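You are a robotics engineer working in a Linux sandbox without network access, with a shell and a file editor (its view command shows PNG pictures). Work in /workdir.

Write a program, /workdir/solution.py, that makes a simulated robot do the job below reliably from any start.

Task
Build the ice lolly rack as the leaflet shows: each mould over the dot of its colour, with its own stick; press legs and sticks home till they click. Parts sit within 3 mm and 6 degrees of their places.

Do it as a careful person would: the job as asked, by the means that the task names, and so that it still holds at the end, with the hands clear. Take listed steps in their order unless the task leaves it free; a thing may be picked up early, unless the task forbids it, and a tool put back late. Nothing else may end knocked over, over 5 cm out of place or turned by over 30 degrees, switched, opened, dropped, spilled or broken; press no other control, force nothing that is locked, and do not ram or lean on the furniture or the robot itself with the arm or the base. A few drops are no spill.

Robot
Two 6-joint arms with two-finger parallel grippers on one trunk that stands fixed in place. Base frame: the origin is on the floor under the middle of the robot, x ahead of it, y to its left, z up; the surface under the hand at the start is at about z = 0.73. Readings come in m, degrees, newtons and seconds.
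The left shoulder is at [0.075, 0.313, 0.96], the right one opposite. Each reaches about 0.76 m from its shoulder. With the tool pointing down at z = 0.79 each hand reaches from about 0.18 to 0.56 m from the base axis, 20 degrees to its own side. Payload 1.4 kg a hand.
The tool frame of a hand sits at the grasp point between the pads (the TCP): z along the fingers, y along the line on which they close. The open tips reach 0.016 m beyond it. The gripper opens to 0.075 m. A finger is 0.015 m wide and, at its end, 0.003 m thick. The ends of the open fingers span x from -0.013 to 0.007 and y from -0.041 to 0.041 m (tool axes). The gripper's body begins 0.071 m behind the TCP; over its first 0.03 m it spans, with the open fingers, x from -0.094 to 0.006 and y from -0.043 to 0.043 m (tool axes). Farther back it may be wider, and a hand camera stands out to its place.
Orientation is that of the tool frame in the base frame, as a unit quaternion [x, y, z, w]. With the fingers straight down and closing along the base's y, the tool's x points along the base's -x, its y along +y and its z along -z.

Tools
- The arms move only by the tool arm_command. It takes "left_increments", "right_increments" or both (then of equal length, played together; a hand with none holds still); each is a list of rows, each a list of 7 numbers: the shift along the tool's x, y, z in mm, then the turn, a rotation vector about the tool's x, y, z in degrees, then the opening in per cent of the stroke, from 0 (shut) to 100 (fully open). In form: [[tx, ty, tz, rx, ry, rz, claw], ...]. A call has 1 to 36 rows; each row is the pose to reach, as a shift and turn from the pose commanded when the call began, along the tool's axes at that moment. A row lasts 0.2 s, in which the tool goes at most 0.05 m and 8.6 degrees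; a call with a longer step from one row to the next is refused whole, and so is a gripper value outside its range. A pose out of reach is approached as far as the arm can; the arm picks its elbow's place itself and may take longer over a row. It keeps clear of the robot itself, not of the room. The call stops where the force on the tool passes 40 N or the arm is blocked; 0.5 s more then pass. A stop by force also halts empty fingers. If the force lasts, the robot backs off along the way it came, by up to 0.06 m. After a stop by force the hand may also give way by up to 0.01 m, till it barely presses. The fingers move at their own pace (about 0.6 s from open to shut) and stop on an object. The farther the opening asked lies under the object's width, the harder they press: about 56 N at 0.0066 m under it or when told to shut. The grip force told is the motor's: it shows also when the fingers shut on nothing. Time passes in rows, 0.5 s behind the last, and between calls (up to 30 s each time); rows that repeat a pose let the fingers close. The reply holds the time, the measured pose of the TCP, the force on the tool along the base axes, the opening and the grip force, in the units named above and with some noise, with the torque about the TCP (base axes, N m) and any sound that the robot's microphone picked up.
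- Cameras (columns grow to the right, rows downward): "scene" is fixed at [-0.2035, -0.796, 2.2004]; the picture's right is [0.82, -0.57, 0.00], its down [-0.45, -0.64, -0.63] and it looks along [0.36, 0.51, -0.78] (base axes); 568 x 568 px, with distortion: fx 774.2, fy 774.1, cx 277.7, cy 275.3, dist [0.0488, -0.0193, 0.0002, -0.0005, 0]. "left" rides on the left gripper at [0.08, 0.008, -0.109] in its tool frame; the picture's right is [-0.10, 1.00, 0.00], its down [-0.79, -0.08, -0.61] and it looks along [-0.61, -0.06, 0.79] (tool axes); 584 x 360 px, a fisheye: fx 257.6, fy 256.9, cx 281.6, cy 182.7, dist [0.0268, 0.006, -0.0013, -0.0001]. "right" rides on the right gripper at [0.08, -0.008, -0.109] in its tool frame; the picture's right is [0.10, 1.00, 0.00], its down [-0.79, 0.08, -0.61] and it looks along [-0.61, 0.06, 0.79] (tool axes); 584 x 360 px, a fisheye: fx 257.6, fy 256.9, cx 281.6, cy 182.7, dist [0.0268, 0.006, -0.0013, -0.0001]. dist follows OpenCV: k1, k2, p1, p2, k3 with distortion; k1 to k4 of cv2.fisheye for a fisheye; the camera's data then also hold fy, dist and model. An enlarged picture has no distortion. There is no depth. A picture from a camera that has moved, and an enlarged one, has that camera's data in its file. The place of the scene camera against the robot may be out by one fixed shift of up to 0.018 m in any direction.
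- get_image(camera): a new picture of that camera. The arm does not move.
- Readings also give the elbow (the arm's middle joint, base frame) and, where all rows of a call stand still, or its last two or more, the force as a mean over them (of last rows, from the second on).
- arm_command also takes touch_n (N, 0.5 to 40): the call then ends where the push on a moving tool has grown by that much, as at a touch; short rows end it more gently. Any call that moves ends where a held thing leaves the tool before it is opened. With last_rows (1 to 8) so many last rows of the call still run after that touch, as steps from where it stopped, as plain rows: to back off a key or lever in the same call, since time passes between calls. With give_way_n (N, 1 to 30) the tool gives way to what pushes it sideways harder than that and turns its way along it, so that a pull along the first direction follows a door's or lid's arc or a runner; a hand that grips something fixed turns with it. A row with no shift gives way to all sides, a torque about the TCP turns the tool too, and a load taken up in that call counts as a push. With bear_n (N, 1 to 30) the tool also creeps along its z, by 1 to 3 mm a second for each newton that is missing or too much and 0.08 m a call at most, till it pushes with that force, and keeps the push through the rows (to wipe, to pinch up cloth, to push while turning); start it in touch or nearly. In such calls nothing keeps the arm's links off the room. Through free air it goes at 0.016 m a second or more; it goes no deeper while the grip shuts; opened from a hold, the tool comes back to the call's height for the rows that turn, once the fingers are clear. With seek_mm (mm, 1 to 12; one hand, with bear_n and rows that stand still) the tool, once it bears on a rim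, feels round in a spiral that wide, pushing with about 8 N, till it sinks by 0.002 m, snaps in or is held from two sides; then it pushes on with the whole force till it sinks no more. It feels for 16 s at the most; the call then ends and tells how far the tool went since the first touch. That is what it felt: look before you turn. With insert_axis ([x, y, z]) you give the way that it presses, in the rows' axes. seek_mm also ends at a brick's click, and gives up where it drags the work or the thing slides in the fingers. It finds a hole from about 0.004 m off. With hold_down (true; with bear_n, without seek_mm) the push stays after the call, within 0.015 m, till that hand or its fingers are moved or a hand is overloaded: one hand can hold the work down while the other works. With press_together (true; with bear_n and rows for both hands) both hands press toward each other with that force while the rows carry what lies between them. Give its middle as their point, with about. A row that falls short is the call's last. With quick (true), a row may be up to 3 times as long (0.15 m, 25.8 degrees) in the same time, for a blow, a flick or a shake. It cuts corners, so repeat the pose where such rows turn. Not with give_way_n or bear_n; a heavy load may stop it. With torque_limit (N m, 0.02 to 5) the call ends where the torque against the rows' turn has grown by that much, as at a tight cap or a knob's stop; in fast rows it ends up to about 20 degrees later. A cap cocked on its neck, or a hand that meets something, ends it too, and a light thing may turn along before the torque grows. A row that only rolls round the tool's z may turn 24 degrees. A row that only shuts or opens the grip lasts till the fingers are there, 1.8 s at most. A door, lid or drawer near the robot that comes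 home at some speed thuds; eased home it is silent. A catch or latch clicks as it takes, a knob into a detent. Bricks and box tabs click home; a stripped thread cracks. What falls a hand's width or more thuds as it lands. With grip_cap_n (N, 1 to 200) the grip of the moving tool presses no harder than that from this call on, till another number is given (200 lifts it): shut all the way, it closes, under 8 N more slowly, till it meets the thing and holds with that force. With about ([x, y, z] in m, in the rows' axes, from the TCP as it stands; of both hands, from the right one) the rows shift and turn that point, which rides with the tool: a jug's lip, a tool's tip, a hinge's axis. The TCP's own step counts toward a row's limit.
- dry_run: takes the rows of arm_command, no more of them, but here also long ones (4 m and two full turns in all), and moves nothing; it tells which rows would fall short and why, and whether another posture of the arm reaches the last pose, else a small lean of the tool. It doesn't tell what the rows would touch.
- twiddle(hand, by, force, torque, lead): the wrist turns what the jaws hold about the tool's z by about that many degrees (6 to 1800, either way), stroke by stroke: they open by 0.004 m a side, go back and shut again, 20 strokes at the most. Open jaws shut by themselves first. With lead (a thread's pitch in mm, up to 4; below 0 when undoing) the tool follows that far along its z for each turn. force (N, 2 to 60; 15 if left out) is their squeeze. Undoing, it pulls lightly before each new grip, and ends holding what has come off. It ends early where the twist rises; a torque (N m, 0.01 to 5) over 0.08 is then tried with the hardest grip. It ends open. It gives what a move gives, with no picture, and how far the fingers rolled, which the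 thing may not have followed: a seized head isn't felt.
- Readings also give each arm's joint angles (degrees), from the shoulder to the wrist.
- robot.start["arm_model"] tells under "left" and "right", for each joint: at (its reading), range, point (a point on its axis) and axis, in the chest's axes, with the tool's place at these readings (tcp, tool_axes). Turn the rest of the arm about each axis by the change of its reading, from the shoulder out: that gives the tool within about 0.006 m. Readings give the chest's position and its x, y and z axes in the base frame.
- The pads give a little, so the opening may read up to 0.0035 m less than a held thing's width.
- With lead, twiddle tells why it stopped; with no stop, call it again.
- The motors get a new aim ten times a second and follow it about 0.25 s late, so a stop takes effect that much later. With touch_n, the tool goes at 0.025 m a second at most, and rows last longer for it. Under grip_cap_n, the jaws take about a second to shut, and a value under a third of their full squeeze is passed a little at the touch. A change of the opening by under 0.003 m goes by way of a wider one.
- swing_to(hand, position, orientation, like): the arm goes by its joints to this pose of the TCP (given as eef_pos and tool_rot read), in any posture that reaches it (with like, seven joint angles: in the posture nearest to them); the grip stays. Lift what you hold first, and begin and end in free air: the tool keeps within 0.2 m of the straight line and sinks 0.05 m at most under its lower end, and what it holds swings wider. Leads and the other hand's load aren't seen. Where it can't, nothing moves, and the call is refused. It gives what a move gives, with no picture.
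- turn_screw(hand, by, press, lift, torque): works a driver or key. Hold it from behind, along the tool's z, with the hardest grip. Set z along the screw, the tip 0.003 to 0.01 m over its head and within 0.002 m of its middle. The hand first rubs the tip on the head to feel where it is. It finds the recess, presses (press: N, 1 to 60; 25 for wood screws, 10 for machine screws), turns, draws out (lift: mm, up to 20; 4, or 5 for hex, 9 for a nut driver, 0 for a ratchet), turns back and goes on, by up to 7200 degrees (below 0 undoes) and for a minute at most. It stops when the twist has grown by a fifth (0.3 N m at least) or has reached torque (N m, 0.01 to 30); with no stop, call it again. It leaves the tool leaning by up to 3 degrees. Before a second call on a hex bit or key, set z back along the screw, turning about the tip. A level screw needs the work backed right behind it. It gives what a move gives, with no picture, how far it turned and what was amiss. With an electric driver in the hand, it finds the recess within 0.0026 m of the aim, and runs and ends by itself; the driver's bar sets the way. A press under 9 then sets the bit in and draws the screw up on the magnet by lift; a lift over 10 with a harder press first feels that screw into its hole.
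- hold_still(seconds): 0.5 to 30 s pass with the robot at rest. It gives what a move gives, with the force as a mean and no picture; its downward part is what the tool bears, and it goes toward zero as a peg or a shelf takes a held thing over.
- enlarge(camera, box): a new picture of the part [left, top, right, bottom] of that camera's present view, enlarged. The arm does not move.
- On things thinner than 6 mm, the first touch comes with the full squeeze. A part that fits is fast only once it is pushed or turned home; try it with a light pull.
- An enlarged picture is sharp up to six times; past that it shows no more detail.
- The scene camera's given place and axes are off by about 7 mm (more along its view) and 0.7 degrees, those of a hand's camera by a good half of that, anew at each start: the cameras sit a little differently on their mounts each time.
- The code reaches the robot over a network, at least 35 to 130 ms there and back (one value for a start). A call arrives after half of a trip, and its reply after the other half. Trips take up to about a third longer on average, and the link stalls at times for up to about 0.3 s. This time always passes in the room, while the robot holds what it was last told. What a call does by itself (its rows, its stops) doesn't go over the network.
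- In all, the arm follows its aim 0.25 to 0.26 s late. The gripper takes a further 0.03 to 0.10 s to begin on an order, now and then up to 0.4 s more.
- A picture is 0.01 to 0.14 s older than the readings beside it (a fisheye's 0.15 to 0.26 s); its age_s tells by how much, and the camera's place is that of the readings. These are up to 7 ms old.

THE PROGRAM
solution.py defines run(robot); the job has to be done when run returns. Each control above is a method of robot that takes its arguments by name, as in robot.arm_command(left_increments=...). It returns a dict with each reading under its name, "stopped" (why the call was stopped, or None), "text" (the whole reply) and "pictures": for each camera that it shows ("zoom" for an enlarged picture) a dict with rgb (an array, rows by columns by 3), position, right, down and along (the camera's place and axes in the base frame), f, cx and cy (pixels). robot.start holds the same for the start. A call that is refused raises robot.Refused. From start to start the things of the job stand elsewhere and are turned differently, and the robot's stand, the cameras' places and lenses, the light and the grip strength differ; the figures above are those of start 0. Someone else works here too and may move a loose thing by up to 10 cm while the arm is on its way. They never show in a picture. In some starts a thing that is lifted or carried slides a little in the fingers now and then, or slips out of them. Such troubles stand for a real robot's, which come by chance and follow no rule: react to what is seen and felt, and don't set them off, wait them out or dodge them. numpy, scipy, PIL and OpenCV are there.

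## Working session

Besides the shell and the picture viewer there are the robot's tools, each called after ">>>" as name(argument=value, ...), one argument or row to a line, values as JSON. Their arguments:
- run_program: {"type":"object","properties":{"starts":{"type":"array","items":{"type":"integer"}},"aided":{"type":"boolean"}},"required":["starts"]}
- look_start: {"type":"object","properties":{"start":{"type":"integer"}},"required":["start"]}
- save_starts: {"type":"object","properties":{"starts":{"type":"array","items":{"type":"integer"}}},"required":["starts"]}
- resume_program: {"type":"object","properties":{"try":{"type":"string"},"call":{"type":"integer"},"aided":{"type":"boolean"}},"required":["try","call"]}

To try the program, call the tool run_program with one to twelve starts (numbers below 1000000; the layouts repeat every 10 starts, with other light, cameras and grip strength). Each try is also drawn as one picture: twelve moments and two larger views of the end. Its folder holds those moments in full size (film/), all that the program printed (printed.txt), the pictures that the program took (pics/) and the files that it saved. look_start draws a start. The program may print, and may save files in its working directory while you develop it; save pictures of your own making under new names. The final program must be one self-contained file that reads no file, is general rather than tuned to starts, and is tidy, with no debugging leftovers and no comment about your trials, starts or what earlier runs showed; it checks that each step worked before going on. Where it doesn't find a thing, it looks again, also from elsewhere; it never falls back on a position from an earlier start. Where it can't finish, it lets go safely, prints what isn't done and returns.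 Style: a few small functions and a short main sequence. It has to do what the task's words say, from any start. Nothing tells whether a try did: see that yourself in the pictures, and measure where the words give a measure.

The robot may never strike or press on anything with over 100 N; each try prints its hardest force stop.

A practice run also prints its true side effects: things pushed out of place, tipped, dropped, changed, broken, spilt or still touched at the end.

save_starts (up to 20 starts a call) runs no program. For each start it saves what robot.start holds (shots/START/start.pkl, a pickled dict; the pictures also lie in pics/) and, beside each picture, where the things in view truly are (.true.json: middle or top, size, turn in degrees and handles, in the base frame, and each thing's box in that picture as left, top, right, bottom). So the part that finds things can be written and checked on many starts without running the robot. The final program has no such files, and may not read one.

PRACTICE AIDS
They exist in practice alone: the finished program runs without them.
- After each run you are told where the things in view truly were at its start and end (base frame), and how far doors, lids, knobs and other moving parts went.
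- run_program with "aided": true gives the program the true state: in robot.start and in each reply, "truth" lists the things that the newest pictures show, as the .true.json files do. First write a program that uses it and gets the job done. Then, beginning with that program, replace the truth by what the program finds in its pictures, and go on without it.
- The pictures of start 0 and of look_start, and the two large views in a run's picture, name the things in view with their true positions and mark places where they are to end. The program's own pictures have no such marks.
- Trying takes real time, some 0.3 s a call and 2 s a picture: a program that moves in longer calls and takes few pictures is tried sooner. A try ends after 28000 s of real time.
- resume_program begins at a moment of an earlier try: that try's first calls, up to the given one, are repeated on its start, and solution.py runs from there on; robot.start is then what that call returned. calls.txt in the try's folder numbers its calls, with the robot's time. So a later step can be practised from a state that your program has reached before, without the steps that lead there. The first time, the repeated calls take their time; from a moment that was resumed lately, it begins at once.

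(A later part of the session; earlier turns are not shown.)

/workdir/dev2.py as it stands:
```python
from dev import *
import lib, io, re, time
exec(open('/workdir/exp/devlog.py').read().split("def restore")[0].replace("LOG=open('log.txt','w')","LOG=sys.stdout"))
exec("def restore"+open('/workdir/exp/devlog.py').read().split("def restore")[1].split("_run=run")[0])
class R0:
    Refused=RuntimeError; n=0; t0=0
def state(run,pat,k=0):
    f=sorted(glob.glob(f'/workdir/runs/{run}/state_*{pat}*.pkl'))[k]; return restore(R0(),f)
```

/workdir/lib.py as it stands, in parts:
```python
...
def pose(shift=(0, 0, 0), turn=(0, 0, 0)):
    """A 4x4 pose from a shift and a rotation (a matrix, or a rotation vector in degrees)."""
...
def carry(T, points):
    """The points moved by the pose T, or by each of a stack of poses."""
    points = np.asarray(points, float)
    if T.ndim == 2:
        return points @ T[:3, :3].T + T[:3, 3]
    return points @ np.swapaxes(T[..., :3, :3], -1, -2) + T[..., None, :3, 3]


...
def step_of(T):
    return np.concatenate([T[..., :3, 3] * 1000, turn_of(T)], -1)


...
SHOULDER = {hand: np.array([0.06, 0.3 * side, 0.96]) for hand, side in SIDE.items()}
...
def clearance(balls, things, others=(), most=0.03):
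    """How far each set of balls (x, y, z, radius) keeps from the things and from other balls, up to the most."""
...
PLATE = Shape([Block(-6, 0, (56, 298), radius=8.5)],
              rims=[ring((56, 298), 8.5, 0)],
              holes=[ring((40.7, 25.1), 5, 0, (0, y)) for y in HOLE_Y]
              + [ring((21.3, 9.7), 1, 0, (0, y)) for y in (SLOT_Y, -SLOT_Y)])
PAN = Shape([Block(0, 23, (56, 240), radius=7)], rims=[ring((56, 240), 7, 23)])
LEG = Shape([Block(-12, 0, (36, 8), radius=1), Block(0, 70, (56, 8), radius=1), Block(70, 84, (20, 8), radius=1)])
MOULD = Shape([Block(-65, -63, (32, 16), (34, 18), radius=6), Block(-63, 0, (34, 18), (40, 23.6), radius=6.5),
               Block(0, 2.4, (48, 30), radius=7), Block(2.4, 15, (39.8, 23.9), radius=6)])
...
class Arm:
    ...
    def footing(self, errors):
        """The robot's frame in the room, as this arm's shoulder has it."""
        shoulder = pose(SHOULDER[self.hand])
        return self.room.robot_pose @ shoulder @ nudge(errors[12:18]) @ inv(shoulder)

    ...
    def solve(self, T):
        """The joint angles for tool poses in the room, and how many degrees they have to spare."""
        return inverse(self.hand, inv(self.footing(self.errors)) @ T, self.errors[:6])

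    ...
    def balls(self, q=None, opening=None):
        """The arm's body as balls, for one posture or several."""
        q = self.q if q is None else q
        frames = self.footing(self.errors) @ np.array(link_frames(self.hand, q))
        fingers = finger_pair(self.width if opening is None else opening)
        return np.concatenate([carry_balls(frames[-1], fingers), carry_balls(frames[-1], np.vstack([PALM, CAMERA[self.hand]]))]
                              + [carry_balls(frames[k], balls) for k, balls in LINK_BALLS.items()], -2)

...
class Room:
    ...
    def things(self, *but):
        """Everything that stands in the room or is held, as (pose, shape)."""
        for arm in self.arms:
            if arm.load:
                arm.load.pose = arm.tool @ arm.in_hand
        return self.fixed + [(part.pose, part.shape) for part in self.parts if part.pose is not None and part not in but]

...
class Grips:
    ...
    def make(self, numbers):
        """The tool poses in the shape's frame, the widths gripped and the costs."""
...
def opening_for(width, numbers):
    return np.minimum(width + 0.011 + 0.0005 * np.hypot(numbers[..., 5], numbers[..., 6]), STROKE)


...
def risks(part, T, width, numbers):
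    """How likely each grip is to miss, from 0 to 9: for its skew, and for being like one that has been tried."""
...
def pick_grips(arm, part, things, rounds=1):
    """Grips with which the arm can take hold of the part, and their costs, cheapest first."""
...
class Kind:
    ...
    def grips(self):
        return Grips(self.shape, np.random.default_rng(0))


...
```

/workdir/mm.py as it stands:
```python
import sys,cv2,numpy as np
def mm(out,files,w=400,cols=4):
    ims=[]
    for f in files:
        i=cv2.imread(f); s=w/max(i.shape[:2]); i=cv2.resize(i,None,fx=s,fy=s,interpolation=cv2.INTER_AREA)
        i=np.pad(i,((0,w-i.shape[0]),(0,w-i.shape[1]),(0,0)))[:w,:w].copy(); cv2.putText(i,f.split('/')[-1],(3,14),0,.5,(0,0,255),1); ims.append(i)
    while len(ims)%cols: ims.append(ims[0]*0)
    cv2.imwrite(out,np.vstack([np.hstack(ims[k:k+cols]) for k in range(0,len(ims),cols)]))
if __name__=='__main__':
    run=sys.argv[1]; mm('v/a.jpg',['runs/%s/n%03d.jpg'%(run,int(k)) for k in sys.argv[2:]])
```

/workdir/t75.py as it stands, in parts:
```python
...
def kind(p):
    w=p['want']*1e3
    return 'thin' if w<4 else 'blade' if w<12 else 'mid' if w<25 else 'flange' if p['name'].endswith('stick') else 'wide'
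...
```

```bash
cd /workdir; cat t74.py t75.py; ls runs | grep -E 'start[0-9]*[38]$'; for r in $(ls runs | grep -E '^02[3-9].*start[0-9]*3$'); do echo "== $r"; awk '/===== orange mould/{f=1} /===== (red|yellow|green|blue|purple)/{f=0} f' runs/$r/log.txt | grep -E 'try|gripped|TROUBLE|pre-grasp|watch' | cut -c1-200 | head -12; done
```

```text
from t62 import *
from collections import defaultdict
P=picks('runs/02[3456]_*'); D=defaultdict(list)
for p in P: D[(p['run'][-1],p['name'])].append(p)
for key in sorted(D):
    ps=D[key]
    if sum(p['end']!='ok' for p in ps)>=1 and key[1] not in('plate','leg') or max(p['cost'] for p in ps)>5.5:
        print('L%s %s'%key)
        for p in ps:
            c=KINDS[p['name'].split()[-1]].grips.make(p['numbers'][None])[2][0]
            print('   ',p['run'][:3],p['hand'][0],' '.join('%d'%round(x) for x in p['numbers']),'| %.1f %.1f'%(p['cost'],c),'w%.0f/%.0f'%(p['got']*1e3,p['want']*1e3),p['end'].replace('the ','').replace(p['name'],'').replace('fingers have ','')[:16])
from t62 import *
P=[p for p in picks('runs/02[3456]_*') if p['name'].split()[-1] in('mould','stick')]
def kind(p):
    w=p['want']*1e3
    return 'thin' if w<4 else 'blade' if w<12 else 'mid' if w<25 else 'flange' if p['name'].endswith('stick') else 'wide'
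for k in ('thin','blade','mid','wide','flange'):
    ps=[p for p in P if kind(p)==k]
    for ax,nm in((5,'roll'),(6,'yaw')):
        print(k,nm,end=': ')
        for lo,hi in((0,4),(4,8),(8,12),(12,16),(16,20),(20,30)):
            s=[p for p in ps if lo<=abs(p['numbers'][ax])<hi]
            print('%d-%d %d/%d'%(lo,hi,sum('missed' in p['end'] or 'left' in p['end'][-12:] for p in s),len(s)),end=' | ')
        print()
020_start3
021_start33
021_start38
022_start43
023_start53
023_start58
023_start68
024_start73
024_start78
025_start83
025_start88
026_start93
026_start98
029_start103
029_start108
== 023_start53
#440 t732 r1488 c108 try left 4.665 [  1.     0.     4.33 -27.24 240.63 -12.86   4.16] 
#440 t732 r1488 c109 try left 4.955 [  1.     0.     3.03 -16.08 253.19 -14.14  -0.87] 
#440 t732 r1488 c109 try left 4.96 [  1.     0.     1.93  -1.66 240.17 -10.84   1.33] 
#440 t732 r1489 c109 try left 5.063 [  1.     0.     5.73 -42.37 233.53 -11.98   8.3 ] 
#440 t732 r1489 c110 try left 5.127 [  1.     0.     1.09   6.09 252.6  -12.2   -5.03] 
#444 t746 r1502 c110 pre-grasp 0.8952 [-0.25  0.33 -0.1  -0.69 -0.19  0.03] [060]
#451 t754 r1511 c110 gripped [-1.16  0.32  0.02  0.06  0.02 -0.09] 0.0494 0.0485 
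#463 t770 r1539 c110 TROUBLE the orange mould is caught on something 
#617 t1035 r1954 c140 try left 2.483 [  1.     1.     4.45  14.12 236.94 -13.76  -3.85] 
#622 t1046 r1968 c140 pre-grasp 0.9485 [ 1.18 -0.19 -0.61 -2.51 -0.38 -0.03] [102]
#625 t1051 r1975 c140 gripped [-0.54 -0.3   0.79  0.34  0.06 -0.28] 0.0405 0.0385 
#632 t1064 r1998 c142 watch 0.9365 1.998 [-2.73  1.28  2.83  6.21  9.37 -4.69] 0.0398 [103]
== 024_start73
#493 t795 r1588 c103 try left 4.738 [  1.     0.     2.89  -0.52 252.58 -12.01   0.53] 
#493 t795 r1589 c104 try left 5.023 [  1.     0.     4.38 -35.69 228.57 -13.79   2.69] 
#493 t795 r1590 c105 try left 5.059 [  1.     0.     4.65 -37.55 235.02 -14.94  -1.35] 
#493 t795 r1590 c105 try left 5.204 [  1.     1.     2.98 -29.02 274.86  10.91  -8.59] 
#493 t795 r1591 c106 try left 5.477 [  1.     1.     3.38 -42.22 269.48  11.4   -5.81] 
#493 t795 r1592 c107 try left 5.537 [  1.     1.     4.33 -31.18 280.33   9.82 -12.61] 
#493 t795 r1593 c107 try left 5.768 [  1.     0.    -0.37   5.38 243.55 -11.29  -1.15] 
#493 t795 r1593 c108 try left 25.45 [  1.     0.     4.26 -22.41 241.86 -16.89  -6.03] 
#493 t795 r1593 c108 try left 25.73 [  1.     0.     2.95 -22.41 248.06 -11.96   4.48] 
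#493 t795 r1593 c108 try left 26.25 [  1.     0.     7.73 -44.95 229.97 -13.06   5.74] 
#493 t795 r1593 c108 try left 61.54 [  1.     1.     5.38 -18.8  273.34  11.83 -11.68] 
#493 t795 r1593 c108 TROUBLE neither hand can get at the orange mould 
== 025_start83
#553 t942 r2071 c108 try left 4.595 [  1.     0.    -0.02  -2.55 254.38  -8.95   0.76] 
#553 t942 r2073 c109 try left 4.706 [  1.     0.     6.61 -20.15 236.15 -14.35   3.  ] 
#553 t942 r2073 c110 try left 4.803 [  1.     0.     5.57 -41.8  235.02 -11.67   2.61] 
#553 t942 r2074 c111 try left 4.978 [  1.     1.     5.38 -63.4  261.83   8.85  -5.62] 
#553 t942 r2075 c112 try left 5.095 [  1.     1.     3.39 -26.67 278.02  10.14  -9.37] 
#553 t942 r2076 c112 try left 5.182 [  1.     0.     4.6   -1.24 237.67 -11.92   2.16] 
#553 t942 r2076 c113 try left 5.224 [  1.     1.     1.57   0.7  287.49   4.89 -11.8 ] 
#553 t942 r2077 c114 try left 5.377 [  1.     1.     6.11 -55.59 265.84   9.17  -6.08] 
#553 t942 r2078 c114 try left 5.487 [  1.     0.     7.33 -37.47 225.39 -10.88  11.48] 
#553 t942 r2078 c115 try left 5.577 [  1.     1.     9.26 -25.78 273.44  11.22  -9.94] 
#553 t942 r2079 c116 try left 12.79 [  1.     0.     6.18  -2.3  228.21 -10.74   7.27] 
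#553 t942 r2080 c117 try left 13.13 [  1.     0.     9.15   0.83 231.08 -11.29  11.42] 
== 026_start93
#440 t752 r1419 c101 try left 4.753 [  1.     1.     3.03 -57.18 267.02  10.64  -6.71] 
#440 t752 r1420 c102 try left 4.813 [  1.     0.     5.21 -25.99 245.59 -13.24   2.59] 
#440 t752 r1421 c103 try left 4.985 [  1.     0.     3.79 -35.8  226.52 -13.13   3.96] 
#440 t752 r1422 c104 try left 5.032 [  1.     0.     4.81 -47.07 226.53 -13.58   3.38] 
#440 t752 r1423 c105 try left 5.04 [  1.     0.     6.94  -2.5  240.77 -11.4    9.47] 
#440 t752 r1424 c106 try left 5.095 [  1.     1.     4.61 -28.62 276.27  10.43 -11.9 ] 
#440 t752 r1424 c106 try left 5.16 [  1.     0.     0.86   7.82 253.17 -11.65   3.01] 
#440 t752 r1426 c108 try left 5.322 [  1.     1.     3.07  -2.21 288.67   6.8  -10.43] 
#440 t752 r1427 c108 try left 13.42 [  1.     0.     2.98  -5.44 230.98 -10.14   6.86] 
#440 t752 r1428 c110 try left 20.78 [  1.     0.     2.33 -18.   236.33 -13.63   1.32] 
#440 t752 r1428 c110 try left 26.03 [  1.     0.     1.79 -19.36 249.91 -15.02  -4.63] 
#440 t752 r1428 c110 try left 50.45 [  1.     1.     3.2  -55.66 268.71   9.77  -7.56] 
== 029_start103
#450 t752 r1332 c94 try left 5.339 [  1.     1.     5.14 -57.77 267.3    7.84  -5.87] 0 
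#450 t752 r1333 c95 try left 5.505 [  1.     0.    -0.07  -0.75 258.19  -6.74  -3.04] 0 
#454 t767 r1349 c96 pre-grasp 0.9823 [ 0.03  0.34 -1.82 -1.02 -0.7   0.3 ] [054]
#465 t781 r1364 c96 gripped [-0.24 -0.34 -0.76  0.21 -0.08 -0.25] 0.0474 0.0485 
#486 t807 r1406 c97 TROUBLE the orange mould is caught on something 
#685 t1153 r1970 c141 try left 4.926 [  1.     0.     5.02 -39.36 237.45  -9.51  -0.05] 0 
#685 t1153 r1971 c143 try left 4.944 [  1.     0.     1.79 -18.39 251.01  -9.19   0.19] 0 
#685 t1153 r1972 c144 try left 5.24 [  1.     1.     5.46 -58.37 260.98   6.28  -7.56] 0 
#685 t1153 r1973 c145 try left 5.348 [  1.     1.     2.28 -24.63 280.44   5.78  -8.33] 0 
#685 t1153 r1974 c146 try left 5.622 [  1.     1.     7.44 -45.39 280.68   4.36  -9.17] 0 
#685 t1153 r1975 c146 try left 5.669 [  1.     1.     2.76 -35.   264.09   8.52  -6.3 ] 0 
#685 t1153 r1976 c147 try left 5.868 [  1.     0.     9.24 -36.65 225.24  -9.96   0.25] 0 
```

>>> look_start(
  start=3,
)

```text
t: 0.0
left_eef_pos: [0.2756, 0.4409, 0.9574]
left_tool_rot: [0.0, 1.0, 0.007, 0.0]
left_force: [0.4, 0.2, -0.5]
left_torque: [-0.01, 0.01, 0.0]
left_opening: 0.075
left_grip_force: 0.0
left_joint angles: [-28.1, 5.0, 0.0, 104.5, 70.2, 90.7, -28.1]
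left_elbow: [0.0989, 0.32, 1.2218]
right_eef_pos: [0.3002, -0.1421, 1.0015]
right_tool_rot: [-0.003, 1.0, -0.004, -0.006]
right_force: [-0.6, 0.0, 0.2]
right_torque: [-0.01, 0.0, -0.04]
right_opening: 0.0752
right_grip_force: 0.1
right_joint angles: [29.1, 12.6, 0.0, 85.8, 82.4, 90.1, 28.8]
right_elbow: [0.1291, -0.2624, 1.2162]
chest position: [-0.0001, -0.0, 0.96]
chest axes: [[1.0, -0.0004, 0.0], [0.0004, 1.0, 0.0], [0.0, 0.0, 1.0]]
pictures: runs/030_start3/pics/000_scene.png, runs/030_start3/pics/000_right.png, runs/030_start3/pics/000_left.png
```

View /workdir/runs/030_start3/pics/000_scene.png

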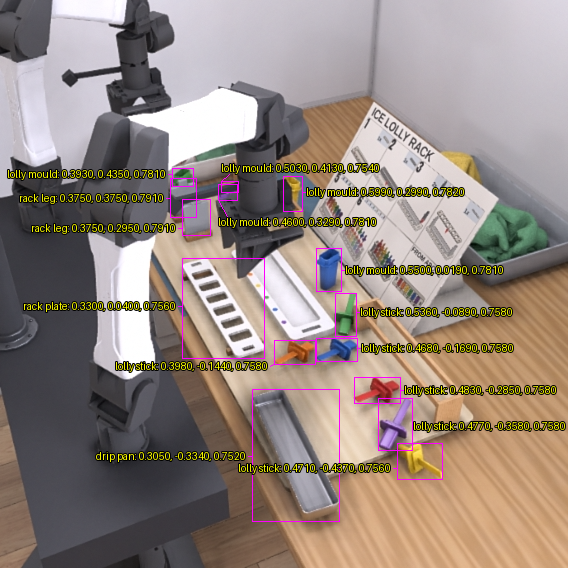

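```bash
cd /workdir; for r in 021_start33 022_start43 023_start53 024_start73 025_start83 026_start93 029_start103; do echo "== $r"; awk '/===== orange mould/{f=1} /===== (red|yellow|green|blue|purple)/{f=0} f' runs/$r/log.txt | grep -B1 -E 'pre-grasp|TROUBLE|gripped' | grep -v '^--' | cut -c1-160 | head -24; done; ls runs/029_start103 | head -80 | tr '\n' ' '
```

```text
== 021_start33
#523 t855 r1465 c113 try left 5.761 [  1.     0.     7.24   0.04 226.63 -10.89  10.07] 
#523 t855 r1465 c114 TROUBLE neither hand can get at the orange mould 
#739 t1237 r2029 c169 try left 5.623 [  1.     0.     8.69 -51.02 232.53 -12.14   4.54] 
#743 t1256 r2046 c169 pre-grasp 0.9553 [-0.18  0.14 -0.28 -0.44 -0.15  0.37] [114]
#748 t1264 r2055 c169 gripped [-0.47 -0.8  -0.59  0.14  0.01 -0.  ] 0.0359 0.0345 
#749 t1267 r2063 c169 own left 27.27 pass (np.float64(3.0858801968930374), np.float64(0.0385), array([ -0.  ,  -7.09,  19.12, -97.15,  97.15,  45.89]), array([-
#750 t1271 r2077 c170 TROUBLE something holds the left arm back 
#751 t1274 r2085 c170 STOPPED left stopped in row 10 (left hand): the force on the tool passed its limit at 44 N (the readings are from after the stop); the com
#751 t1274 r2085 c170 TROUBLE the left arm was stopped: stopped in row 10 (left hand): the force on the tool passed its limit at 44 N (the readings are from aft
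#773 t1324 r2161 c190    HEARD ['heard: pop, pop'] 
#773 t1326 r2161 c190 TROUBLE something holds the left arm back 
#860 t1487 r2368 c206 STOPPED right stopped in row 13 (right hand): the held thing left the tool; the commanded pose is now the measured one 0.02 
#860 t1487 r2368 c206 TROUBLE the right arm was stopped: stopped in row 13 (right hand): the held thing left the tool; the commanded pose is now the measured on
#1033 t1794 r2810 c264   press on leg 0 8 [-13.13 -12.63 -24.05] 2 
#1038 t1807 r2825 c264 TROUBLE something holds the left arm back 
#1130 t1973 r3053 c284   press on leg 0 4 [ -6.72  -6.77 -10.73] 2 
#1135 t1987 r3068 c284 TROUBLE something holds the left arm back 
#1183 t2078 r3191 c301 ===== orange mould 7 
#1189 t2093 r3211 c301 TROUBLE something holds the left arm back 
== 022_start43
== 023_start53
#440 t732 r1489 c110 try left 5.127 [  1.     0.     1.09   6.09 252.6  -12.2   -5.03] 
#444 t746 r1502 c110 pre-grasp 0.8952 [-0.25  0.33 -0.1  -0.69 -0.19  0.03] [060]
#451 t754 r1511 c110 gripped [-1.16  0.32  0.02  0.06  0.02 -0.09] 0.0494 0.0485 
#463 t770 r1539 c110 TROUBLE the orange mould is caught on something 
#617 t1035 r1954 c140 try left 2.483 [  1.     1.     4.45  14.12 236.94 -13.76  -3.85] 
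#622 t1046 r1968 c140 pre-grasp 0.9485 [ 1.18 -0.19 -0.61 -2.51 -0.38 -0.03] [102]
#625 t1051 r1975 c140 gripped [-0.54 -0.3   0.79  0.34  0.06 -0.28] 0.0405 0.0385 
== 024_start73
#493 t795 r1593 c108 try left 61.54 [  1.     1.     5.38 -18.8  273.34  11.83 -11.68] 
#493 t795 r1593 c108 TROUBLE neither hand can get at the orange mould 
#686 t1136 r2186 c141 try left 3.955 [  1.     0.     0.99  12.14 212.07  19.86  -0.66] 
#691 t1147 r2196 c141 pre-grasp 0.7705 [ 0.1   0.92 -0.91  1.61 -1.49 -0.97] [119]
#695 t1153 r2202 c141 gripped [ 0.82  0.47  0.57 -0.01  0.14 -0.06] 0.0458 0.0385 
#697 t1157 r2205 c141 TROUBLE the fingers have missed the orange mould 
#705 t1169 r2228 c151 try left 4.162 [  1.     1.     7.47 -26.69 267.66   6.98  -6.57] 
#709 t1184 r2244 c151 pre-grasp 0.8182 [ 0.32 -0.14  0.04  0.46 -0.09 -0.91] [122]
#714 t1192 r2255 c152 gripped [ 0.36 -0.57 -0.44  0.02  0.04 -0.11] 0.0376 0.0385 
#734 t1214 r2295 c152 TROUBLE the orange mould is caught on something 
#741 t1225 r2315 c154 try left 2.735 [  1.     1.     4.27  16.16 253.67   5.03  -3.19] 
#746 t1235 r2329 c155 pre-grasp 0.7453 [ 0.25 -1.41  0.55 -0.4   0.08  0.09] [124]
#755 t1247 r2345 c155 gripped [ 1.04  0.1  -0.78  0.19 -0.    0.26] 0.0391 0.0385 
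#777 t1272 r2378 c155 TROUBLE the orange mould is caught on something 
#785 t1284 r2395 c160 try left 3.637 [  1.     1.     6.47  13.04 259.42   6.    -4.93] 
#790 t1298 r2407 c160 pre-grasp 0.7773 [-0.47 -0.48  0.25  0.54 -0.18  0.04] [126]
#800 t1311 r2418 c160 gripped [-0.35  0.03  0.53  0.17  0.04  0.2 ] 0.0398 0.0385 
#814 t1328 r2456 c161 TROUBLE the left hand is caught on something 
#916 t1492 r2760 c199 try left 3.139 [  1.     1.     7.13  13.09 238.83 -19.86  -0.26] 
#920 t1502 r2776 c199 pre-grasp 0.9824 [-0.08  0.24 -0.76 -1.42 -0.8   0.26] [133]
#922 t1505 r2781 c199 STOPPED left stopped in row 3 (left hand): the force on the tool passed its limit at 40 N (the readings are from after the stop); the comm
#922 t1505 r2781 c199 TROUBLE the left arm was stopped: stopped in row 3 (left hand): the force on the tool passed its limit at 40 N (the readings are from afte
#929 t1513 r2801 c201 try left 2.251 [  1.     1.     3.1   15.2  234.31 -14.6   -5.38] 
#933 t1520 r2811 c201 pre-grasp 0.9397 [-0.04 -0.91  0.2  -1.34 -1.1   0.04] [135]
== 025_start83
#553 t942 r2084 c120 try left 27.57 [  1.     0.     6.66 -40.18 230.7  -11.82   7.35] 
#553 t942 r2084 c120 TROUBLE neither hand can get at the orange mould 
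#739 t1283 r2693 c156 try left 4.629 [  1.     1.    -0.68  15.71 236.22 -18.15   5.26] 
#743 t1295 r2706 c157 pre-grasp 0.9821 [-0.16 -0.68 -0.95 -1.53 -0.62  0.33] [119]
#754 t1308 r2736 c157 gripped [-0.84 -1.09  0.43  0.42 -0.26  0.14] 0.0016 0.0385 
#756 t1313 r2743 c157 TROUBLE the fingers have missed the orange mould 
#763 t1322 r2763 c161 try left 3.945 [  1.     1.    10.59  11.05 258.97 -11.14 -16.48] 
#767 t1331 r2775 c162 pre-grasp 0.8036 [ 0.98 -0.42  1.08  0.24  0.47 -0.28] [122]
#772 t1340 r2785 c162 gripped [ 0.55 -0.27 -0.96  0.18  0.03 -0.15] 0.0471 0.0385 
#775 t1346 r2793 c162 TROUBLE the fingers have missed the orange mould 
#792 t1374 r2856 c183 drag {(np.float64(0.035), np.float64(0.0), np.float64(0.0)): np.float64(4.682692056029575), (np.float64(0.024748737341529166), np.float64(
#804 t1416 r2906 c183 TROUBLE neither hand can get at the orange mould 
#821 t1440 r2980 c217 drag {(np.float64(0.035), np.float64(0.0), np.float64(0.0)): np.float64(4.733754404369712), (np.float64(-0.024748737341529162), np.float64
#832 t1489 r3035 c217 TROUBLE neither hand can get at the orange mould 
#838 t1497 r3052 c220 try left 1.744 [  1.     1.    -1.23  14.44 247.87  -5.4   -2.51] 
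#842 t1506 r3062 c220 pre-grasp 0.8803 [-0.16 -1.61 -1.58  0.25  0.29 -0.07] [130]
#845 t1511 r3068 c220 gripped [-0.75 -0.21  0.29  0.2  -0.29 -0.03] 0.0393 0.0385 
#848 t1519 r3084 c221 STOPPED left stopped in row 16 (left hand): the held thing left the tool; the commanded pose is now the measured one 0 
#848 t1519 r3084 c221 TROUBLE the orange mould has left the hand 
#854 t1529 r3102 c223 try left 1.733 [  1.     1.    -0.76  14.69 247.74  -2.61  -0.97] 
#858 t1538 r3113 c223 pre-grasp 0.9122 [-0.35 -2.24  0.11 -0.49  0.47 -0.84] [133]
#863 t1545 r3121 c223 gripped [ 0.09 -0.22 -0.59 -0.08  0.14  0.13] 0.0391 0.0385 
== 026_start93
#440 t752 r1428 c110 try left 68.64 [  1.     1.     2.4  -29.54 283.05   7.64 -12.72] 
#440 t752 r1428 c110 TROUBLE neither hand can get at the orange mould 
#634 t1108 r1965 c141 try left 3.525 [  1.     1.     4.25  13.92 243.96 -21.92   1.85] 
#639 t1120 r1978 c142 pre-grasp 0.9167 [ 0.34 -1.2   0.54 -2.35 -0.97 -0.37] [104]
#643 t1127 r1987 c142 gripped [ 0.27 -0.75 -0.71  0.07  0.21  0.1 ] 0 0.0385 
#645 t1131 r1993 c142 TROUBLE the fingers have missed the orange mould 
#652 t1141 r2017 c149 try left 4.056 [  1.     0.     5.51 -51.18 263.35   3.16  -3.05] 
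#657 t1158 r2035 c149 pre-grasp 0.9145 [ 0.03 -0.42  0.56 -0.73 -0.86 -0.02] [107]
#660 t1163 r2041 c149 gripped [ 0.48 -0.36  0.7   0.08  0.01  0.21] 0.0346 0.0345 
#668 t1175 r2064 c150 watch 0.9649 1.159 [-1.   -0.62  0.42 -2.96  0.84  2.07] 0.0346 [108]
#673 t1186 r2083 c150 pre-grasp 0.9928 [-2.53 -1.12 -3.17  0.79  1.15 -0.18] [109]
#682 t1198 r2102 c150 gripped [-0.76  0.9   0.27  0.01 -0.24  0.29] 0.0228 0.0225 
== 029_start103
#450 t752 r1333 c95 try left 5.505 [  1.     0.    -0.07  -0.75 258.19  -6.74  -3.04] 0 
#454 t767 r1349 c96 pre-grasp 0.9823 [ 0.03  0.34 -1.82 -1.02 -0.7   0.3 ] [054]
#465 t781 r1364 c96 gripped [-0.24 -0.34 -0.76  0.21 -0.08 -0.25] 0.0474 0.0485 
#468 t785 r1374 c96 held up 0.009183 10.55 0.02706 5 
#486 t807 r1406 c97 TROUBLE the orange mould is caught on something 
#685 t1153 r1976 c147 try left 5.868 [  1.     0.     9.24 -36.65 225.24  -9.96   0.25] 0 
#690 t1177 r2000 c149 pre-grasp 0.9881 [ 0.95 -0.3   0.26  1.72  1.14 -0.65] [105]
#697 t1186 r2012 c149 gripped [-0.29 -0.7   0.04 -0.24  0.2   0.15] 0.0365 0.0365 
#728 t1221 r2096 c149 held up 0.006138 1.612 0.02224 6 
#729 t1222 r2097 c149 TROUBLE the left hand is caught on something 
#749 t1256 r2158 c160 try left 6.31 [  1.     0.     4.94   1.34 237.6   -8.77   3.67] 0 
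#754 t1274 r2178 c161 pre-grasp 0.9485 [-0.05  0.02 -0.82  0.61  0.32  0.61] [108]
#765 t1288 r2194 c161 gripped [-1.24  0.39 -0.09 -0.21 -0.09  0.12] 0.0476 0.0485 
#797 t1325 r2279 c162 held up 0.02106 11.08 0.02014 7 
#798 t1326 r2280 c162 TROUBLE the left hand is caught on something 
#818 t1363 r2329 c166 inspect wider 0.02 0.8762 [111]
#818 t1363 r2329 c166 TROUBLE neither hand can get at the orange mould 
#824 t1372 r2375 c196 try left 3.62 [  1.     1.    10.79  14.37 251.89   6.71  -2.73] 0.005 
#829 t1411 r2406 c197 pre-grasp 0.7158 [-0.11 -0.76  1.38  0.1  -0.11  0.04] [113]
#836 t1421 r2416 c197 gripped [ 0.41  0.17 -0.7   0.05  0.   -0.08] 0.0394 0.0385 
#839 t1425 r2423 c197 held up 0.02702 8.072 0.02537 7 
#855 t1444 r2448 c198 TROUBLE the orange mould is caught on something 
#871 t1471 r2495 c209 try left 5.23 [  1.     1.    11.55  13.38 263.03   6.51  -3.46] 0 
#875 t1485 r2512 c210 pre-grasp 0.8507 [ 0.41 -0.75  0.89  0.21  0.19  0.16] [116]
calls.txt film film.png log.txt n001.jpg n002.jpg n003.jpg n004.jpg n005.jpg n006.jpg n007.jpg n008.jpg n009.jpg n010.jpg n011.jpg n012.jpg n013.jpg n014.jpg n015.jpg n016.jpg n017.jpg n018.jpg n019.jpg n020.jpg n021.jpg n022.jpg n023.jpg n024.jpg n025.jpg n026.jpg n027.jpg n028.jpg n029.jpg n030.jpg n031.jpg n032.jpg n033.jpg n034.jpg n035.jpg n036.jpg n037.jpg n038.jpg n039.jpg n040.jpg n041.jpg n042.jpg n043.jpg n044.jpg n045.jpg n046.jpg n047.jpg n048.jpg n049.jpg n050.jpg n051.jpg n052.jpg n053.jpg n054.jpg n055.jpg n056.jpg n057.jpg n058.jpg n059.jpg n060.jpg n061.jpg n062.jpg n063.jpg n064.jpg n065.jpg n066.jpg n067.jpg n068.jpg n069.jpg n070.jpg n071.jpg n072.jpg n073.jpg n074.jpg n075.jpg n076.jpg 
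```

```bash
cd /workdir; grep -nE '\[0[0-3][0-9]\]' runs/029_start103/log.txt | head -40 | cut -c1-120; python3 mm.py 029_start103 54 105 108 111; cat > t90.py <<'EOF'
from dev2 import *
for run in ('029_start103','026_start93','025_start83'):
    room=state(run,'surveyed')
    for p in room.parts:
        if p.pose is not None and p.pose[1,3]>0.15: print(run,p.name,step_of(p.pose).round(0),'z-axis',p.pose[:3,2].round(2),'y-axis',p.pose[:3,1].round(2))
    print(' shoulder',carry(room.arms[0].footing(room.arms[0].errors),SHOULDER['left'])*1e3, step_of(room.robot_pose))
EOF
python3 t90.py
```

```text
26:#149 t238 r507 c47 inspect 0.8194 [-0.64 -1.81 -0.99 -0.38  0.08 -0.37] [001]
28:#153 t248 r523 c49 pre-grasp 0.9923 [-1.15  0.5  -1.79  0.97 -1.02 -0.2 ] [002]
31:#165 t268 r553 c50 watch 0.9831 2.408 [-3.24  0.18  0.97 -1.    0.86  0.05] 0.0552 [003]
32:#169 t275 r565 c50 watch 0.9094 1.106 [-0.31  0.03  0.2  -2.09  1.04  0.35] 0.0552 [004]
33:#169 t275 r565 c50 onto 0.8945 [ 0.1   0.75 -0.24 -0.02 -0.02  0.07] [-2.7   0.86 -1.46 -0.61] [005]
34:#169 t275 r565 c50 onto 0.8945 [ 0.1   0.75 -0.24 -0.02 -0.02  0.07] [-2.7   0.86 -1.46 -0.61] [006]
46:#189 t302 r619 c51 onto 0.9504 [-0.01  0.04  0.23 -0.04  0.01  0.02] [-0.72  0.39 -0.19  0.24] [007]
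47:#189 t302 r619 c51 onto 0.9504 [-0.01  0.04  0.23 -0.04  0.01  0.02] [-0.72  0.39 -0.19  0.24] [008]
48:#189 t302 r619 c51 sits pan 0.7659 [-1.36 -1.35 -0.72  0.11  2.16  0.14] 1.494 [009]
49:#189 t302 r619 c51 sits pan 0.7659 [-1.36 -1.35 -0.72  0.11  2.16  0.14] 1.494 [010]
51:#197 t319 r639 c51 inspect 0.915 [-1.19 -0.89  1.54  0.14  0.2  -0.12] [011]
53:#201 t330 r656 c56 pre-grasp 0.956 [ 0.15  0.02 -0.2  -0.02  0.05  0.5 ] [012]
56:#212 t346 r682 c56 watch 0.931 4.814 [-0.78 -0.01  0.03  0.28  1.25  0.98] 0.007 [013]
57:#216 t355 r698 c57 watch 0.8942 0.8825 [-0.43  0.94 -1.28 -0.1  -0.09  0.52] 0.007 [014]
58:#216 t355 r698 c57 onto 0.9675 [ 0.42 -1.29  0.21 -0.    0.01 -0.16] [-0.05 -0.4  -0.17 -0.19] [015]
59:#216 t355 r698 c57 onto 0.9675 [ 0.42 -1.29  0.21 -0.    0.01 -0.16] [-0.05 -0.4  -0.17 -0.19] [016]
71:#242 t390 r758 c58 onto 0.9706 [ 0.37  0.22  0.02  0.    0.   -0.06] [ 0.17 -0.97 -0.97  0.25] [017]
72:#242 t390 r758 c58 onto 0.9706 [ 0.37  0.22  0.02  0.    0.   -0.06] [ 0.17 -0.97 -0.97  0.25] [018]
73:#242 t390 r758 c58 sits leg 0.9212 [ 0.44  0.31 -0.54  0.05 -0.12 -0.15] 0.5815 [019]
74:#242 t390 r758 c58 sits leg 0.9212 [ 0.44  0.31 -0.54  0.05 -0.12 -0.15] 0.5815 [020]
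76:#250 t405 r778 c59 inspect 0.9377 [ 1.37 -0.33  1.04  0.07 -0.14 -0.29] [021]
78:#254 t418 r800 c67 pre-grasp 0.9279 [ 0.12  0.36  0.31 -0.19 -0.18  0.46] [022]
81:#265 t438 r838 c68 watch 0.8963 1.958 [-0.43  0.13 -0.28 -0.41 -1.04 -0.2 ] 0.0552 [023]
82:#269 t445 r853 c68 watch 0.845 0.8363 [-1.76  0.48  0.22 -0.27  0.81  0.43] 0.0552 [024]
83:#269 t445 r853 c68 onto 0.9798 [-0.36  0.06 -0.99 -0.    0.01  0.05] [-4.62  1.7   1.71  0.4 ] [025]
84:#269 t445 r853 c68 onto 0.9798 [-0.36  0.06 -0.99 -0.    0.01  0.05] [-4.62  1.7   1.71  0.4 ] [026]
98:#292 t477 r911 c69 onto 0.9598 [ 0.42  0.01 -0.39  0.01  0.   -0.09] [-4.61  1.19  1.51  1.56] [027]
99:#292 t477 r911 c69 onto 0.9598 [ 0.42  0.01 -0.39  0.01  0.   -0.09] [-4.61  1.19  1.51  1.56] [028]
100:#292 t477 r911 c69 sits leg 0.8192 [-0.08  0.62  0.56  0.74  0.06 -0.78] 0.6048 [029]
101:#292 t477 r911 c69 sits leg 0.8192 [-0.08  0.62  0.56  0.74  0.06 -0.78] 0.6048 [030]
110:#351 t584 r1051 c72 inspect 0.9533 [ 0.44  0.76  0.81  0.2   0.07 -0.  ] [031]
112:#355 t592 r1063 c74 pre-grasp 0.989 [-0.03  0.12 -0.15 -0.01  0.03 -0.1 ] [032]
115:#363 t604 r1086 c75 watch 0.8008 1.28 [-1.14  0.23 -0.24 -0.21 -0.19 -0.58] 0.0556 [033]
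116:#367 t612 r1102 c77 watch 0.7836 0.4061 [-1.15 -0.65 -1.42  0.28 -0.43 -0.28] 0.0556 [034]
117:#367 t612 r1102 c77 onto 0.8375 [-1.11  1.26  0.92 -0.01 -0.01  0.02] [ 0.    0.    0.36 -0.48] [035]
118:#367 t612 r1102 c77 onto 0.8375 [-1.11  1.26  0.92 -0.01 -0.01  0.02] [ 0.    0.    0.36 -0.48] [036]
134:#390 t646 r1173 c77 onto 0.9648 [ 0.31 -0.71  0.06 -0.01 -0.   -0.05] [ 0.43  0.35  0.25 -1.77] [037]
135:#390 t646 r1173 c77 onto 0.9648 [ 0.31 -0.71  0.06 -0.01 -0.   -0.05] [ 0.43  0.35  0.25 -1.77] [038]
136:#390 t646 r1173 c77 sits plate 0.8923 [-0.99  0.15  0.37 -0.05  0.06 -0.01] 0.4537 [039]
029_start103 leg [-80. 254.  -5.   0.  -0. 180.] z-axis [ 0. -0.  1.] y-axis [-0.01 -1.   -0.  ]
029_start103 leg [-80. 334.  -5.  -0.   0.   0.] z-axis [0. 0. 1.] y-axis [-0.  1. -0.]
029_start103 red mould [165. 459.  38.  -5.  16.  83.] z-axis [0.14 0.22 0.96] y-axis [-0.99  0.12  0.12]
029_start103 orange mould [ 46. 348.  -3.  84.  -1.  -9.] z-axis [-0.11 -0.99  0.1 ] y-axis [0.09 0.09 0.99]
029_start103 yellow mould [148. 258.  48.   6.   2. 103.] z-axis [ 0.09 -0.03  1.  ] y-axis [-0.97 -0.22  0.08]
029_start103 green mould [-61. 395.  46.   1.  -1.  38.] z-axis [-0.01 -0.01  1.  ] y-axis [-0.61  0.79  0.  ]
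029_start103 purple mould [  6. 288.  44.   1.  -1.  46.] z-axis [-0.   -0.02  1.  ] y-axis [-0.72  0.69  0.01]
 shoulder [-393.81  261.85  201.05] [-454.9   -52.62 -758.      0.      0.      2.15]
026_start93 leg [-80. 335.  -4.  -0.   0. 180.] z-axis [-0.  0.  1.] y-axis [-0. -1.  0.]
026_start93 leg [-80. 255.  -4.   0.  -0.   0.] z-axis [-0. -0.  1.] y-axis [-0.01  1.    0.  ]
026_start93 red mould [164. 459.  39. -18.  -5. -96.] z-axis [0.16 0.23 0.96] y-axis [ 0.98 -0.14 -0.13]
026_start93 orange mould [ 45. 348.  -3.  85.  -5.  -4.] z-axis [-0.11 -0.99  0.09] y-axis [-0.    0.09  1.  ]
026_start93 yellow mould [146. 260.  50.  -4.   4. -77.] z-axis [0.08 0.01 1.  ] y-axis [ 0.97  0.23 -0.08]
026_start93 green mould [-62. 395.  46.   0.   3.  36.] z-axis [0.04 0.01 1.  ] y-axis [-0.59  0.81  0.02]
026_start93 purple mould [  5. 289.  46.   3.  -1.  46.] z-axis [ 0.01 -0.05  1.  ] y-axis [-0.72  0.69  0.04]
 shoulder [-394.29  260.83  202.2 ] [-459.39  -49.55 -758.      0.      0.      2.02]
025_start83 leg [-79. 333.  -3.  -0.  -0.   0.] z-axis [-0.  0.  1.] y-axis [-0.  1. -0.]
025_start83 leg [-80. 253.  -3.   0.   0.  -0.] z-axis [ 0.01 -0.    1.  ] y-axis [0. 1. 0.]
025_start83 red mould [164. 458.  40. -17.  -5. -97.] z-axis [0.15 0.24 0.96] y-axis [ 0.98 -0.14 -0.11]
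025_start83 orange mould [ 47. 346.  -2.  85.  -4.  -5.] z-axis [-0.1  -0.99  0.09] y-axis [0.02 0.09 1.  ]
025_start83 yellow mould [147. 258.  49.   4.   4. 102.] z-axis [0.08 0.01 1.  ] y-axis [-0.97 -0.21  0.08]
025_start83 green mould [-61. 394.  47.  -0.   0.  38.] z-axis [0. 0. 1.] y-axis [-0.61  0.79  0.  ]
025_start83 purple mould [   7.  287.   48.   -2.   -6. -133.] z-axis [-0.    0.09  1.  ] y-axis [ 0.73 -0.68  0.06]
 shoulder [-393.76  260.52  201.97] [-458.64  -46.9  -758.      0.      0.      1.81]
```

View /workdir/v/a.jpg

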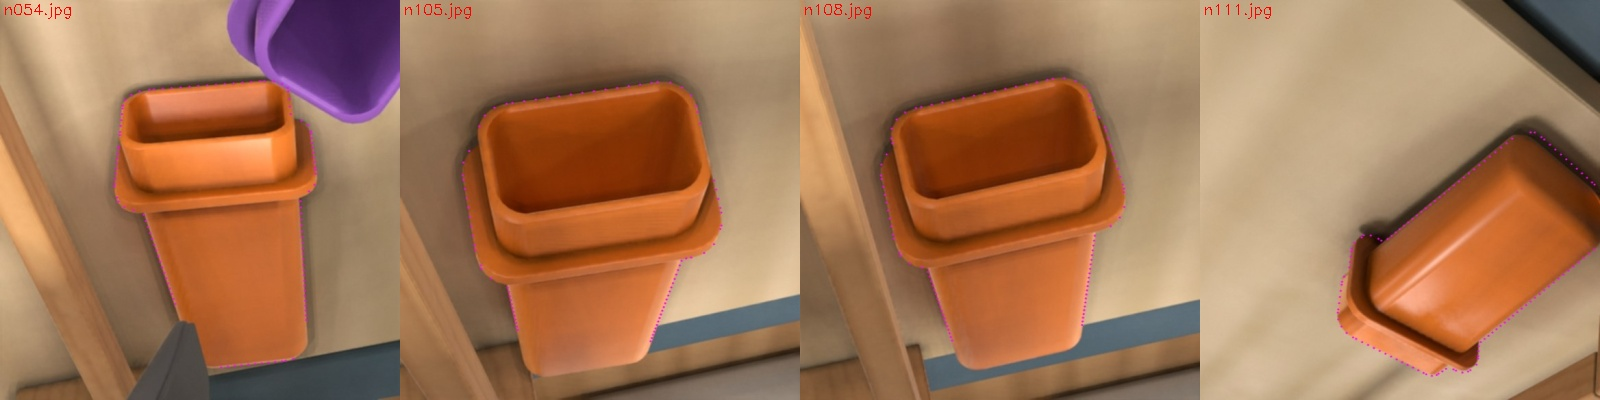

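```bash
cd /workdir; cat > t91.py <<'EOF'
from dev2 import *
def setup(run,name,pat='surveyed',k=0):
    room=state(run,pat,k); part=[p for p in room.parts if p.name==name][0]
    for p in room.parts:
        if p.shape in (PAN,LEG,PLATE) or (p.shape is MOULD and p is not part): p.done=True; p.pose=p.goal
    part.tried=[]
    return room,part
def listing(room,part,top=14,rounds=3,hand=0):
    arm=room.arms[hand]; things=room.things(part); t=time.time()
    numbers,costs=pick_grips(arm,part,things,rounds)
    print(' time',time.time()-t)
    for n,c in list(zip(numbers,costs))[:top]:
        G,w,mc=part.kind.grips.make(n[None]); T=part.pose@G[0]; op=opening_for(w,n[None])
        q,sp=arm.solve(T); cl=clearance(arm.balls(q,op[0])[None],things+[(part.pose,part.shape)])[0]
        tips=carry(T,np.array([[.002,op[0]/2,.016],[.002,-op[0]/2,.016]]))
        print('  %.1f [%s] w%.0f make %.1f risk %.1f spare %.0f clear %.1f tilt %.0f z'%(c,' '.join('%d'%round(x) for x in n),w[0]*1e3,mc[0],risks(part,T[None],w,n[None])[0],sp,cl*1e3,np.degrees(np.arcsin(T[2,1]))),T[:3,2].round(2),'tips',(tips[:,2]*1e3+17).round(0))
if __name__=='__main__':
    for run in sys.argv[1:]:
        print(run); listing(*setup(run,'orange mould'))
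EOF
export OMP_NUM_THREADS=1; python3 t91.py 029_start103 026_start93 > /tmp/a.txt 2>&1 & python3 t91.py 029_start108 026_start98 > /tmp/b.txt 2>&1; wait; cat /tmp/a.txt /tmp/b.txt
```

```text
029_start103
 time 3.194979667663574
  7.9 [1 0 5 14 208 22 -14] w38 make 2.4 risk 6.6 spare 38 clear 1.6 tilt -20 z [ 0.42  0.73 -0.54] tips [ 6. 27.]
  8.1 [1 1 3 16 238 -25 3] w38 make 2.3 risk 6.6 spare 10 clear 1.4 tilt 17 z [ 0.41  0.35 -0.84] tips [23.  5.]
  12.2 [1 1 3 13 251 -26 6] w38 make 1.7 risk 6.6 spare 7 clear 0.5 tilt 19 z [ 0.39  0.17 -0.91] tips [23.  3.]
  12.3 [1 0 4 11 221 26 -8] w38 make 1.7 risk 6.6 spare 36 clear 0.4 tilt -20 z [ 0.46  0.57 -0.68] tips [ 4. 26.]
  12.9 [1 1 2 13 231 -21 5] w38 make 1.3 risk 5.4 spare 9 clear -0.6 tilt 10 z [ 0.35  0.48 -0.81] tips [19.  8.]
  13.0 [1 0 2 16 232 23 -8] w38 make 1.6 risk 6.6 spare 43 clear -0.4 tilt -20 z [ 0.39  0.45 -0.81] tips [ 2. 23.]
  13.3 [1 1 3 14 266 -27 5] w38 make 1.8 risk 6.6 spare 9 clear -0.5 tilt 23 z [ 0.39 -0.07 -0.92] tips [26.  1.]
  14.4 [1 0 10 11 215 22 -12] w38 make 2.9 risk 6.6 spare 39 clear -0.5 tilt -19 z [ 0.41  0.66 -0.63] tips [10. 30.]
  14.4 [1 1 2 16 282 -27 -1] w38 make 1.7 risk 6.6 spare 16 clear -1.7 tilt 21 z [ 0.36 -0.32 -0.88] tips [23.  0.]
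  14.5 [1 0 10 1 262 -6 -7] w48 make 1.5 risk 1.2 spare 18 clear 2.9 tilt 10 z [-0.17  0.06 -0.98] tips [24. 13.]
  14.6 [1 0 10 -1 265 -5 -6] w48 make 2.0 risk 0.9 spare 18 clear 1.0 tilt 9 z [-0.16  0.   -0.99] tips [23. 13.]
  14.6 [1 1 11 0 266 5 -7] w48 make 1.7 risk 1.0 spare 21 clear 2.9 tilt -9 z [-0.16 -0.01 -0.99] tips [14. 24.]
  14.8 [1 0 9 12 221 21 -7] w38 make 2.1 risk 5.9 spare 43 clear -1.7 tilt -16 z [ 0.38  0.59 -0.71] tips [11. 28.]
  14.9 [1 1 12 1 264 6 -6] w48 make 3.1 risk 1.1 spare 20 clear 3.2 tilt -11 z [-0.18  0.03 -0.98] tips [14. 26.]
026_start93
 time 3.196023464202881
  5.2 [1 0 4 13 213 17 -3] w38 make 1.0 risk 3.6 spare 41 clear 1.8 tilt -13 z [ 0.38  0.71 -0.59] tips [ 8. 22.]
  5.6 [1 0 8 12 217 17 -4] w38 make 1.1 risk 3.7 spare 42 clear 1.5 tilt -15 z [ 0.38  0.68 -0.63] tips [10. 26.]
  5.8 [1 1 7 13 233 -17 2] w38 make 1.2 risk 3.7 spare 15 clear 1.4 tilt 14 z [ 0.36  0.47 -0.81] tips [25. 11.]
  6.0 [1 1 7 13 232 -17 2] w38 make 1.2 risk 3.6 spare 15 clear 1.1 tilt 14 z [ 0.36  0.49 -0.79] tips [25. 11.]
  6.1 [1 0 11 13 211 16 -4] w38 make 2.4 risk 3.4 spare 38 clear 1.5 tilt -13 z [ 0.37  0.74 -0.56] tips [15. 28.]
  6.3 [1 1 5 15 248 -19 2] w38 make 1.4 risk 4.5 spare 15 clear 1.5 tilt 18 z [ 0.36  0.24 -0.9 ] tips [24.  6.]
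  6.4 [1 0 11 12 217 17 -4] w38 make 2.5 risk 3.5 spare 43 clear 1.3 tilt -15 z [ 0.37  0.68 -0.64] tips [14. 29.]
  6.4 [1 1 11 13 231 -17 5] w38 make 2.5 risk 3.9 spare 12 clear 1.8 tilt 12 z [ 0.36  0.5  -0.79] tips [28. 15.]
  6.6 [1 1 10 12 234 -17 4] w38 make 2.2 risk 3.6 spare 13 clear 1.2 tilt 13 z [ 0.35  0.46 -0.82] tips [27. 14.]
  6.7 [1 0 6 17 241 18 -5] w38 make 1.5 risk 4.3 spare 45 clear 1.1 tilt -20 z [ 0.36  0.34 -0.87] tips [ 5. 25.]
  7.3 [1 1 9 13 249 -19 7] w38 make 2.7 risk 4.7 spare 9 clear 1.3 tilt 17 z [ 0.36  0.22 -0.91] tips [27. 10.]
  7.3 [1 1 6 13 265 -21 4] w38 make 1.4 risk 5.7 spare 11 clear 1.2 tilt 22 z [ 0.37 -0.03 -0.93] tips [26.  4.]
  7.4 [1 0 10 11 234 19 -8] w38 make 2.6 risk 4.8 spare 43 clear 1.2 tilt -21 z [ 0.38  0.44 -0.81] tips [ 9. 30.]
  7.7 [1 0 5 16 251 20 -12] w38 make 1.5 risk 6.0 spare 40 clear 1.0 tilt -23 z [ 0.38  0.19 -0.91] tips [ 3. 26.]
029_start108
 time 3.2257304191589355
  0.5 [0 1 6 -41 -1 0 -1] w20 make 0.2 risk 0.0 spare 40 clear 5.7 tilt 35 z [ 0.8   0.2  -0.57] tips [52. 33.]
  0.5 [0 1 6 -37 -2 -1 -1] w20 make 0.2 risk 0.0 spare 38 clear 5.6 tilt 36 z [ 0.8   0.22 -0.56] tips [50. 31.]
  0.5 [0 1 7 -39 359 -1 -2] w20 make 0.2 risk 0.0 spare 39 clear 5.7 tilt 35 z [ 0.8   0.21 -0.56] tips [51. 33.]
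  0.5 [0 1 9 -40 360 0 -1] w20 make 0.2 risk 0.0 spare 41 clear 5.8 tilt 35 z [ 0.81  0.19 -0.55] tips [53. 35.]
  0.5 [0 1 9 -42 360 -1 -1] w20 make 0.2 risk 0.0 spare 42 clear 5.9 tilt 36 z [ 0.82  0.2  -0.54] tips [54. 36.]
  0.5 [0 1 9 -41 360 0 -1] w20 make 0.2 risk 0.0 spare 40 clear 5.8 tilt 35 z [ 0.81  0.2  -0.55] tips [53. 35.]
  0.5 [0 1 9 -42 360 -1 -1] w20 make 0.2 risk 0.0 spare 42 clear 5.8 tilt 36 z [ 0.82  0.19 -0.54] tips [54. 35.]
  0.5 [0 1 10 -42 0 0 -2] w20 make 0.2 risk 0.0 spare 40 clear 5.9 tilt 35 z [ 0.8   0.19 -0.56] tips [54. 36.]
  0.5 [0 1 10 -38 360 -2 1] w20 make 0.2 risk 0.0 spare 41 clear 5.7 tilt 38 z [ 0.82  0.2  -0.53] tips [53. 33.]
  0.5 [0 1 11 -37 360 -1 -1] w20 make 0.2 risk 0.0 spare 39 clear 5.5 tilt 36 z [ 0.81  0.2  -0.55] tips [53. 34.]
  0.6 [0 1 14 -36 0 0 -2] w20 make 0.2 risk 0.0 spare 38 clear 5.7 tilt 35 z [ 0.82  0.19 -0.55] tips [54. 36.]
  0.6 [0 1 7 -39 360 1 -2] w20 make 0.2 risk 0.0 spare 40 clear 4.6 tilt 34 z [ 0.81  0.18 -0.56] tips [51. 33.]
  0.6 [0 1 -1 -57 -6 0 2] w18 make 0.3 risk 0.0 spare 41 clear 5.7 tilt 38 z [ 0.75  0.25 -0.62] tips [56. 38.]
  0.7 [0 1 5 -56 360 0 -4] w18 make 0.4 risk 0.0 spare 48 clear 5.8 tilt 34 z [ 0.81  0.19 -0.56] tips [59. 42.]
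026_start98
 time 3.204547166824341
  4.8 [1 1 -2 -66 330 -12 9] w34 make 1.2 risk 1.6 spare 28 clear 1.2 tilt 15 z [ 0.65  0.36 -0.67] tips [21.  7.]
  5.2 [0 0 -2 -54 23 19 -10] w18 make 1.0 risk 3.8 spare 23 clear 3.6 tilt 58 z [ 0.66  0.53 -0.53] tips [32. -3.]
  5.3 [0 0 -13 -43 375 19 -8] w20 make 1.1 risk 3.7 spare 28 clear 2.4 tilt 57 z [ 0.73  0.42 -0.54] tips [29. -6.]
  5.3 [0 0 -5 -44 377 20 -7] w20 make 0.9 risk 3.9 spare 26 clear 2.5 tilt 57 z [ 0.71  0.45 -0.54] tips [30. -6.]
  5.4 [0 0 -17 -49 18 20 -6] w18 make 1.5 risk 3.6 spare 25 clear 2.9 tilt 57 z [ 0.7   0.47 -0.54] tips [30. -3.]
  5.4 [0 0 -1 -57 25 19 -11] w18 make 1.1 risk 4.1 spare 20 clear 4.4 tilt 58 z [ 0.64  0.56 -0.53] tips [32. -2.]
  5.4 [1 1 -2 -67 327 -12 7] w34 make 1.2 risk 1.5 spare 19 clear 1.0 tilt 14 z [ 0.61  0.36 -0.71] tips [20.  8.]
  5.5 [0 0 -2 -53 24 19 -11] w18 make 1.1 risk 3.8 spare 20 clear 2.5 tilt 58 z [ 0.66  0.55 -0.52] tips [32. -3.]
  5.5 [0 0 14 -59 28 19 -11] w18 make 1.1 risk 3.8 spare 21 clear 2.6 tilt 59 z [ 0.62  0.59 -0.51] tips [33. -2.]
  5.5 [0 0 -6 -43 376 21 -4] w20 make 0.9 risk 4.3 spare 27 clear 3.1 tilt 56 z [ 0.71  0.43 -0.56] tips [29. -6.]
  5.5 [0 0 0 -56 24 19 -11] w18 make 1.1 risk 3.7 spare 24 clear 2.1 tilt 58 z [ 0.66  0.54 -0.52] tips [32. -2.]
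  5.5 [0 0 -13 -43 377 21 -5] w20 make 1.1 risk 4.1 spare 25 clear 3.1 tilt 56 z [ 0.71  0.44 -0.55] tips [29. -6.]
  5.6 [0 0 -6 -40 373 21 -4] w20 make 0.9 risk 4.2 spare 29 clear 2.3 tilt 56 z [ 0.73  0.39 -0.56] tips [28. -6.]
  5.6 [0 0 14 -47 21 20 -7] w20 make 0.9 risk 3.8 spare 27 clear 1.7 tilt 57 z [ 0.68  0.5  -0.54] tips [31. -5.]
```

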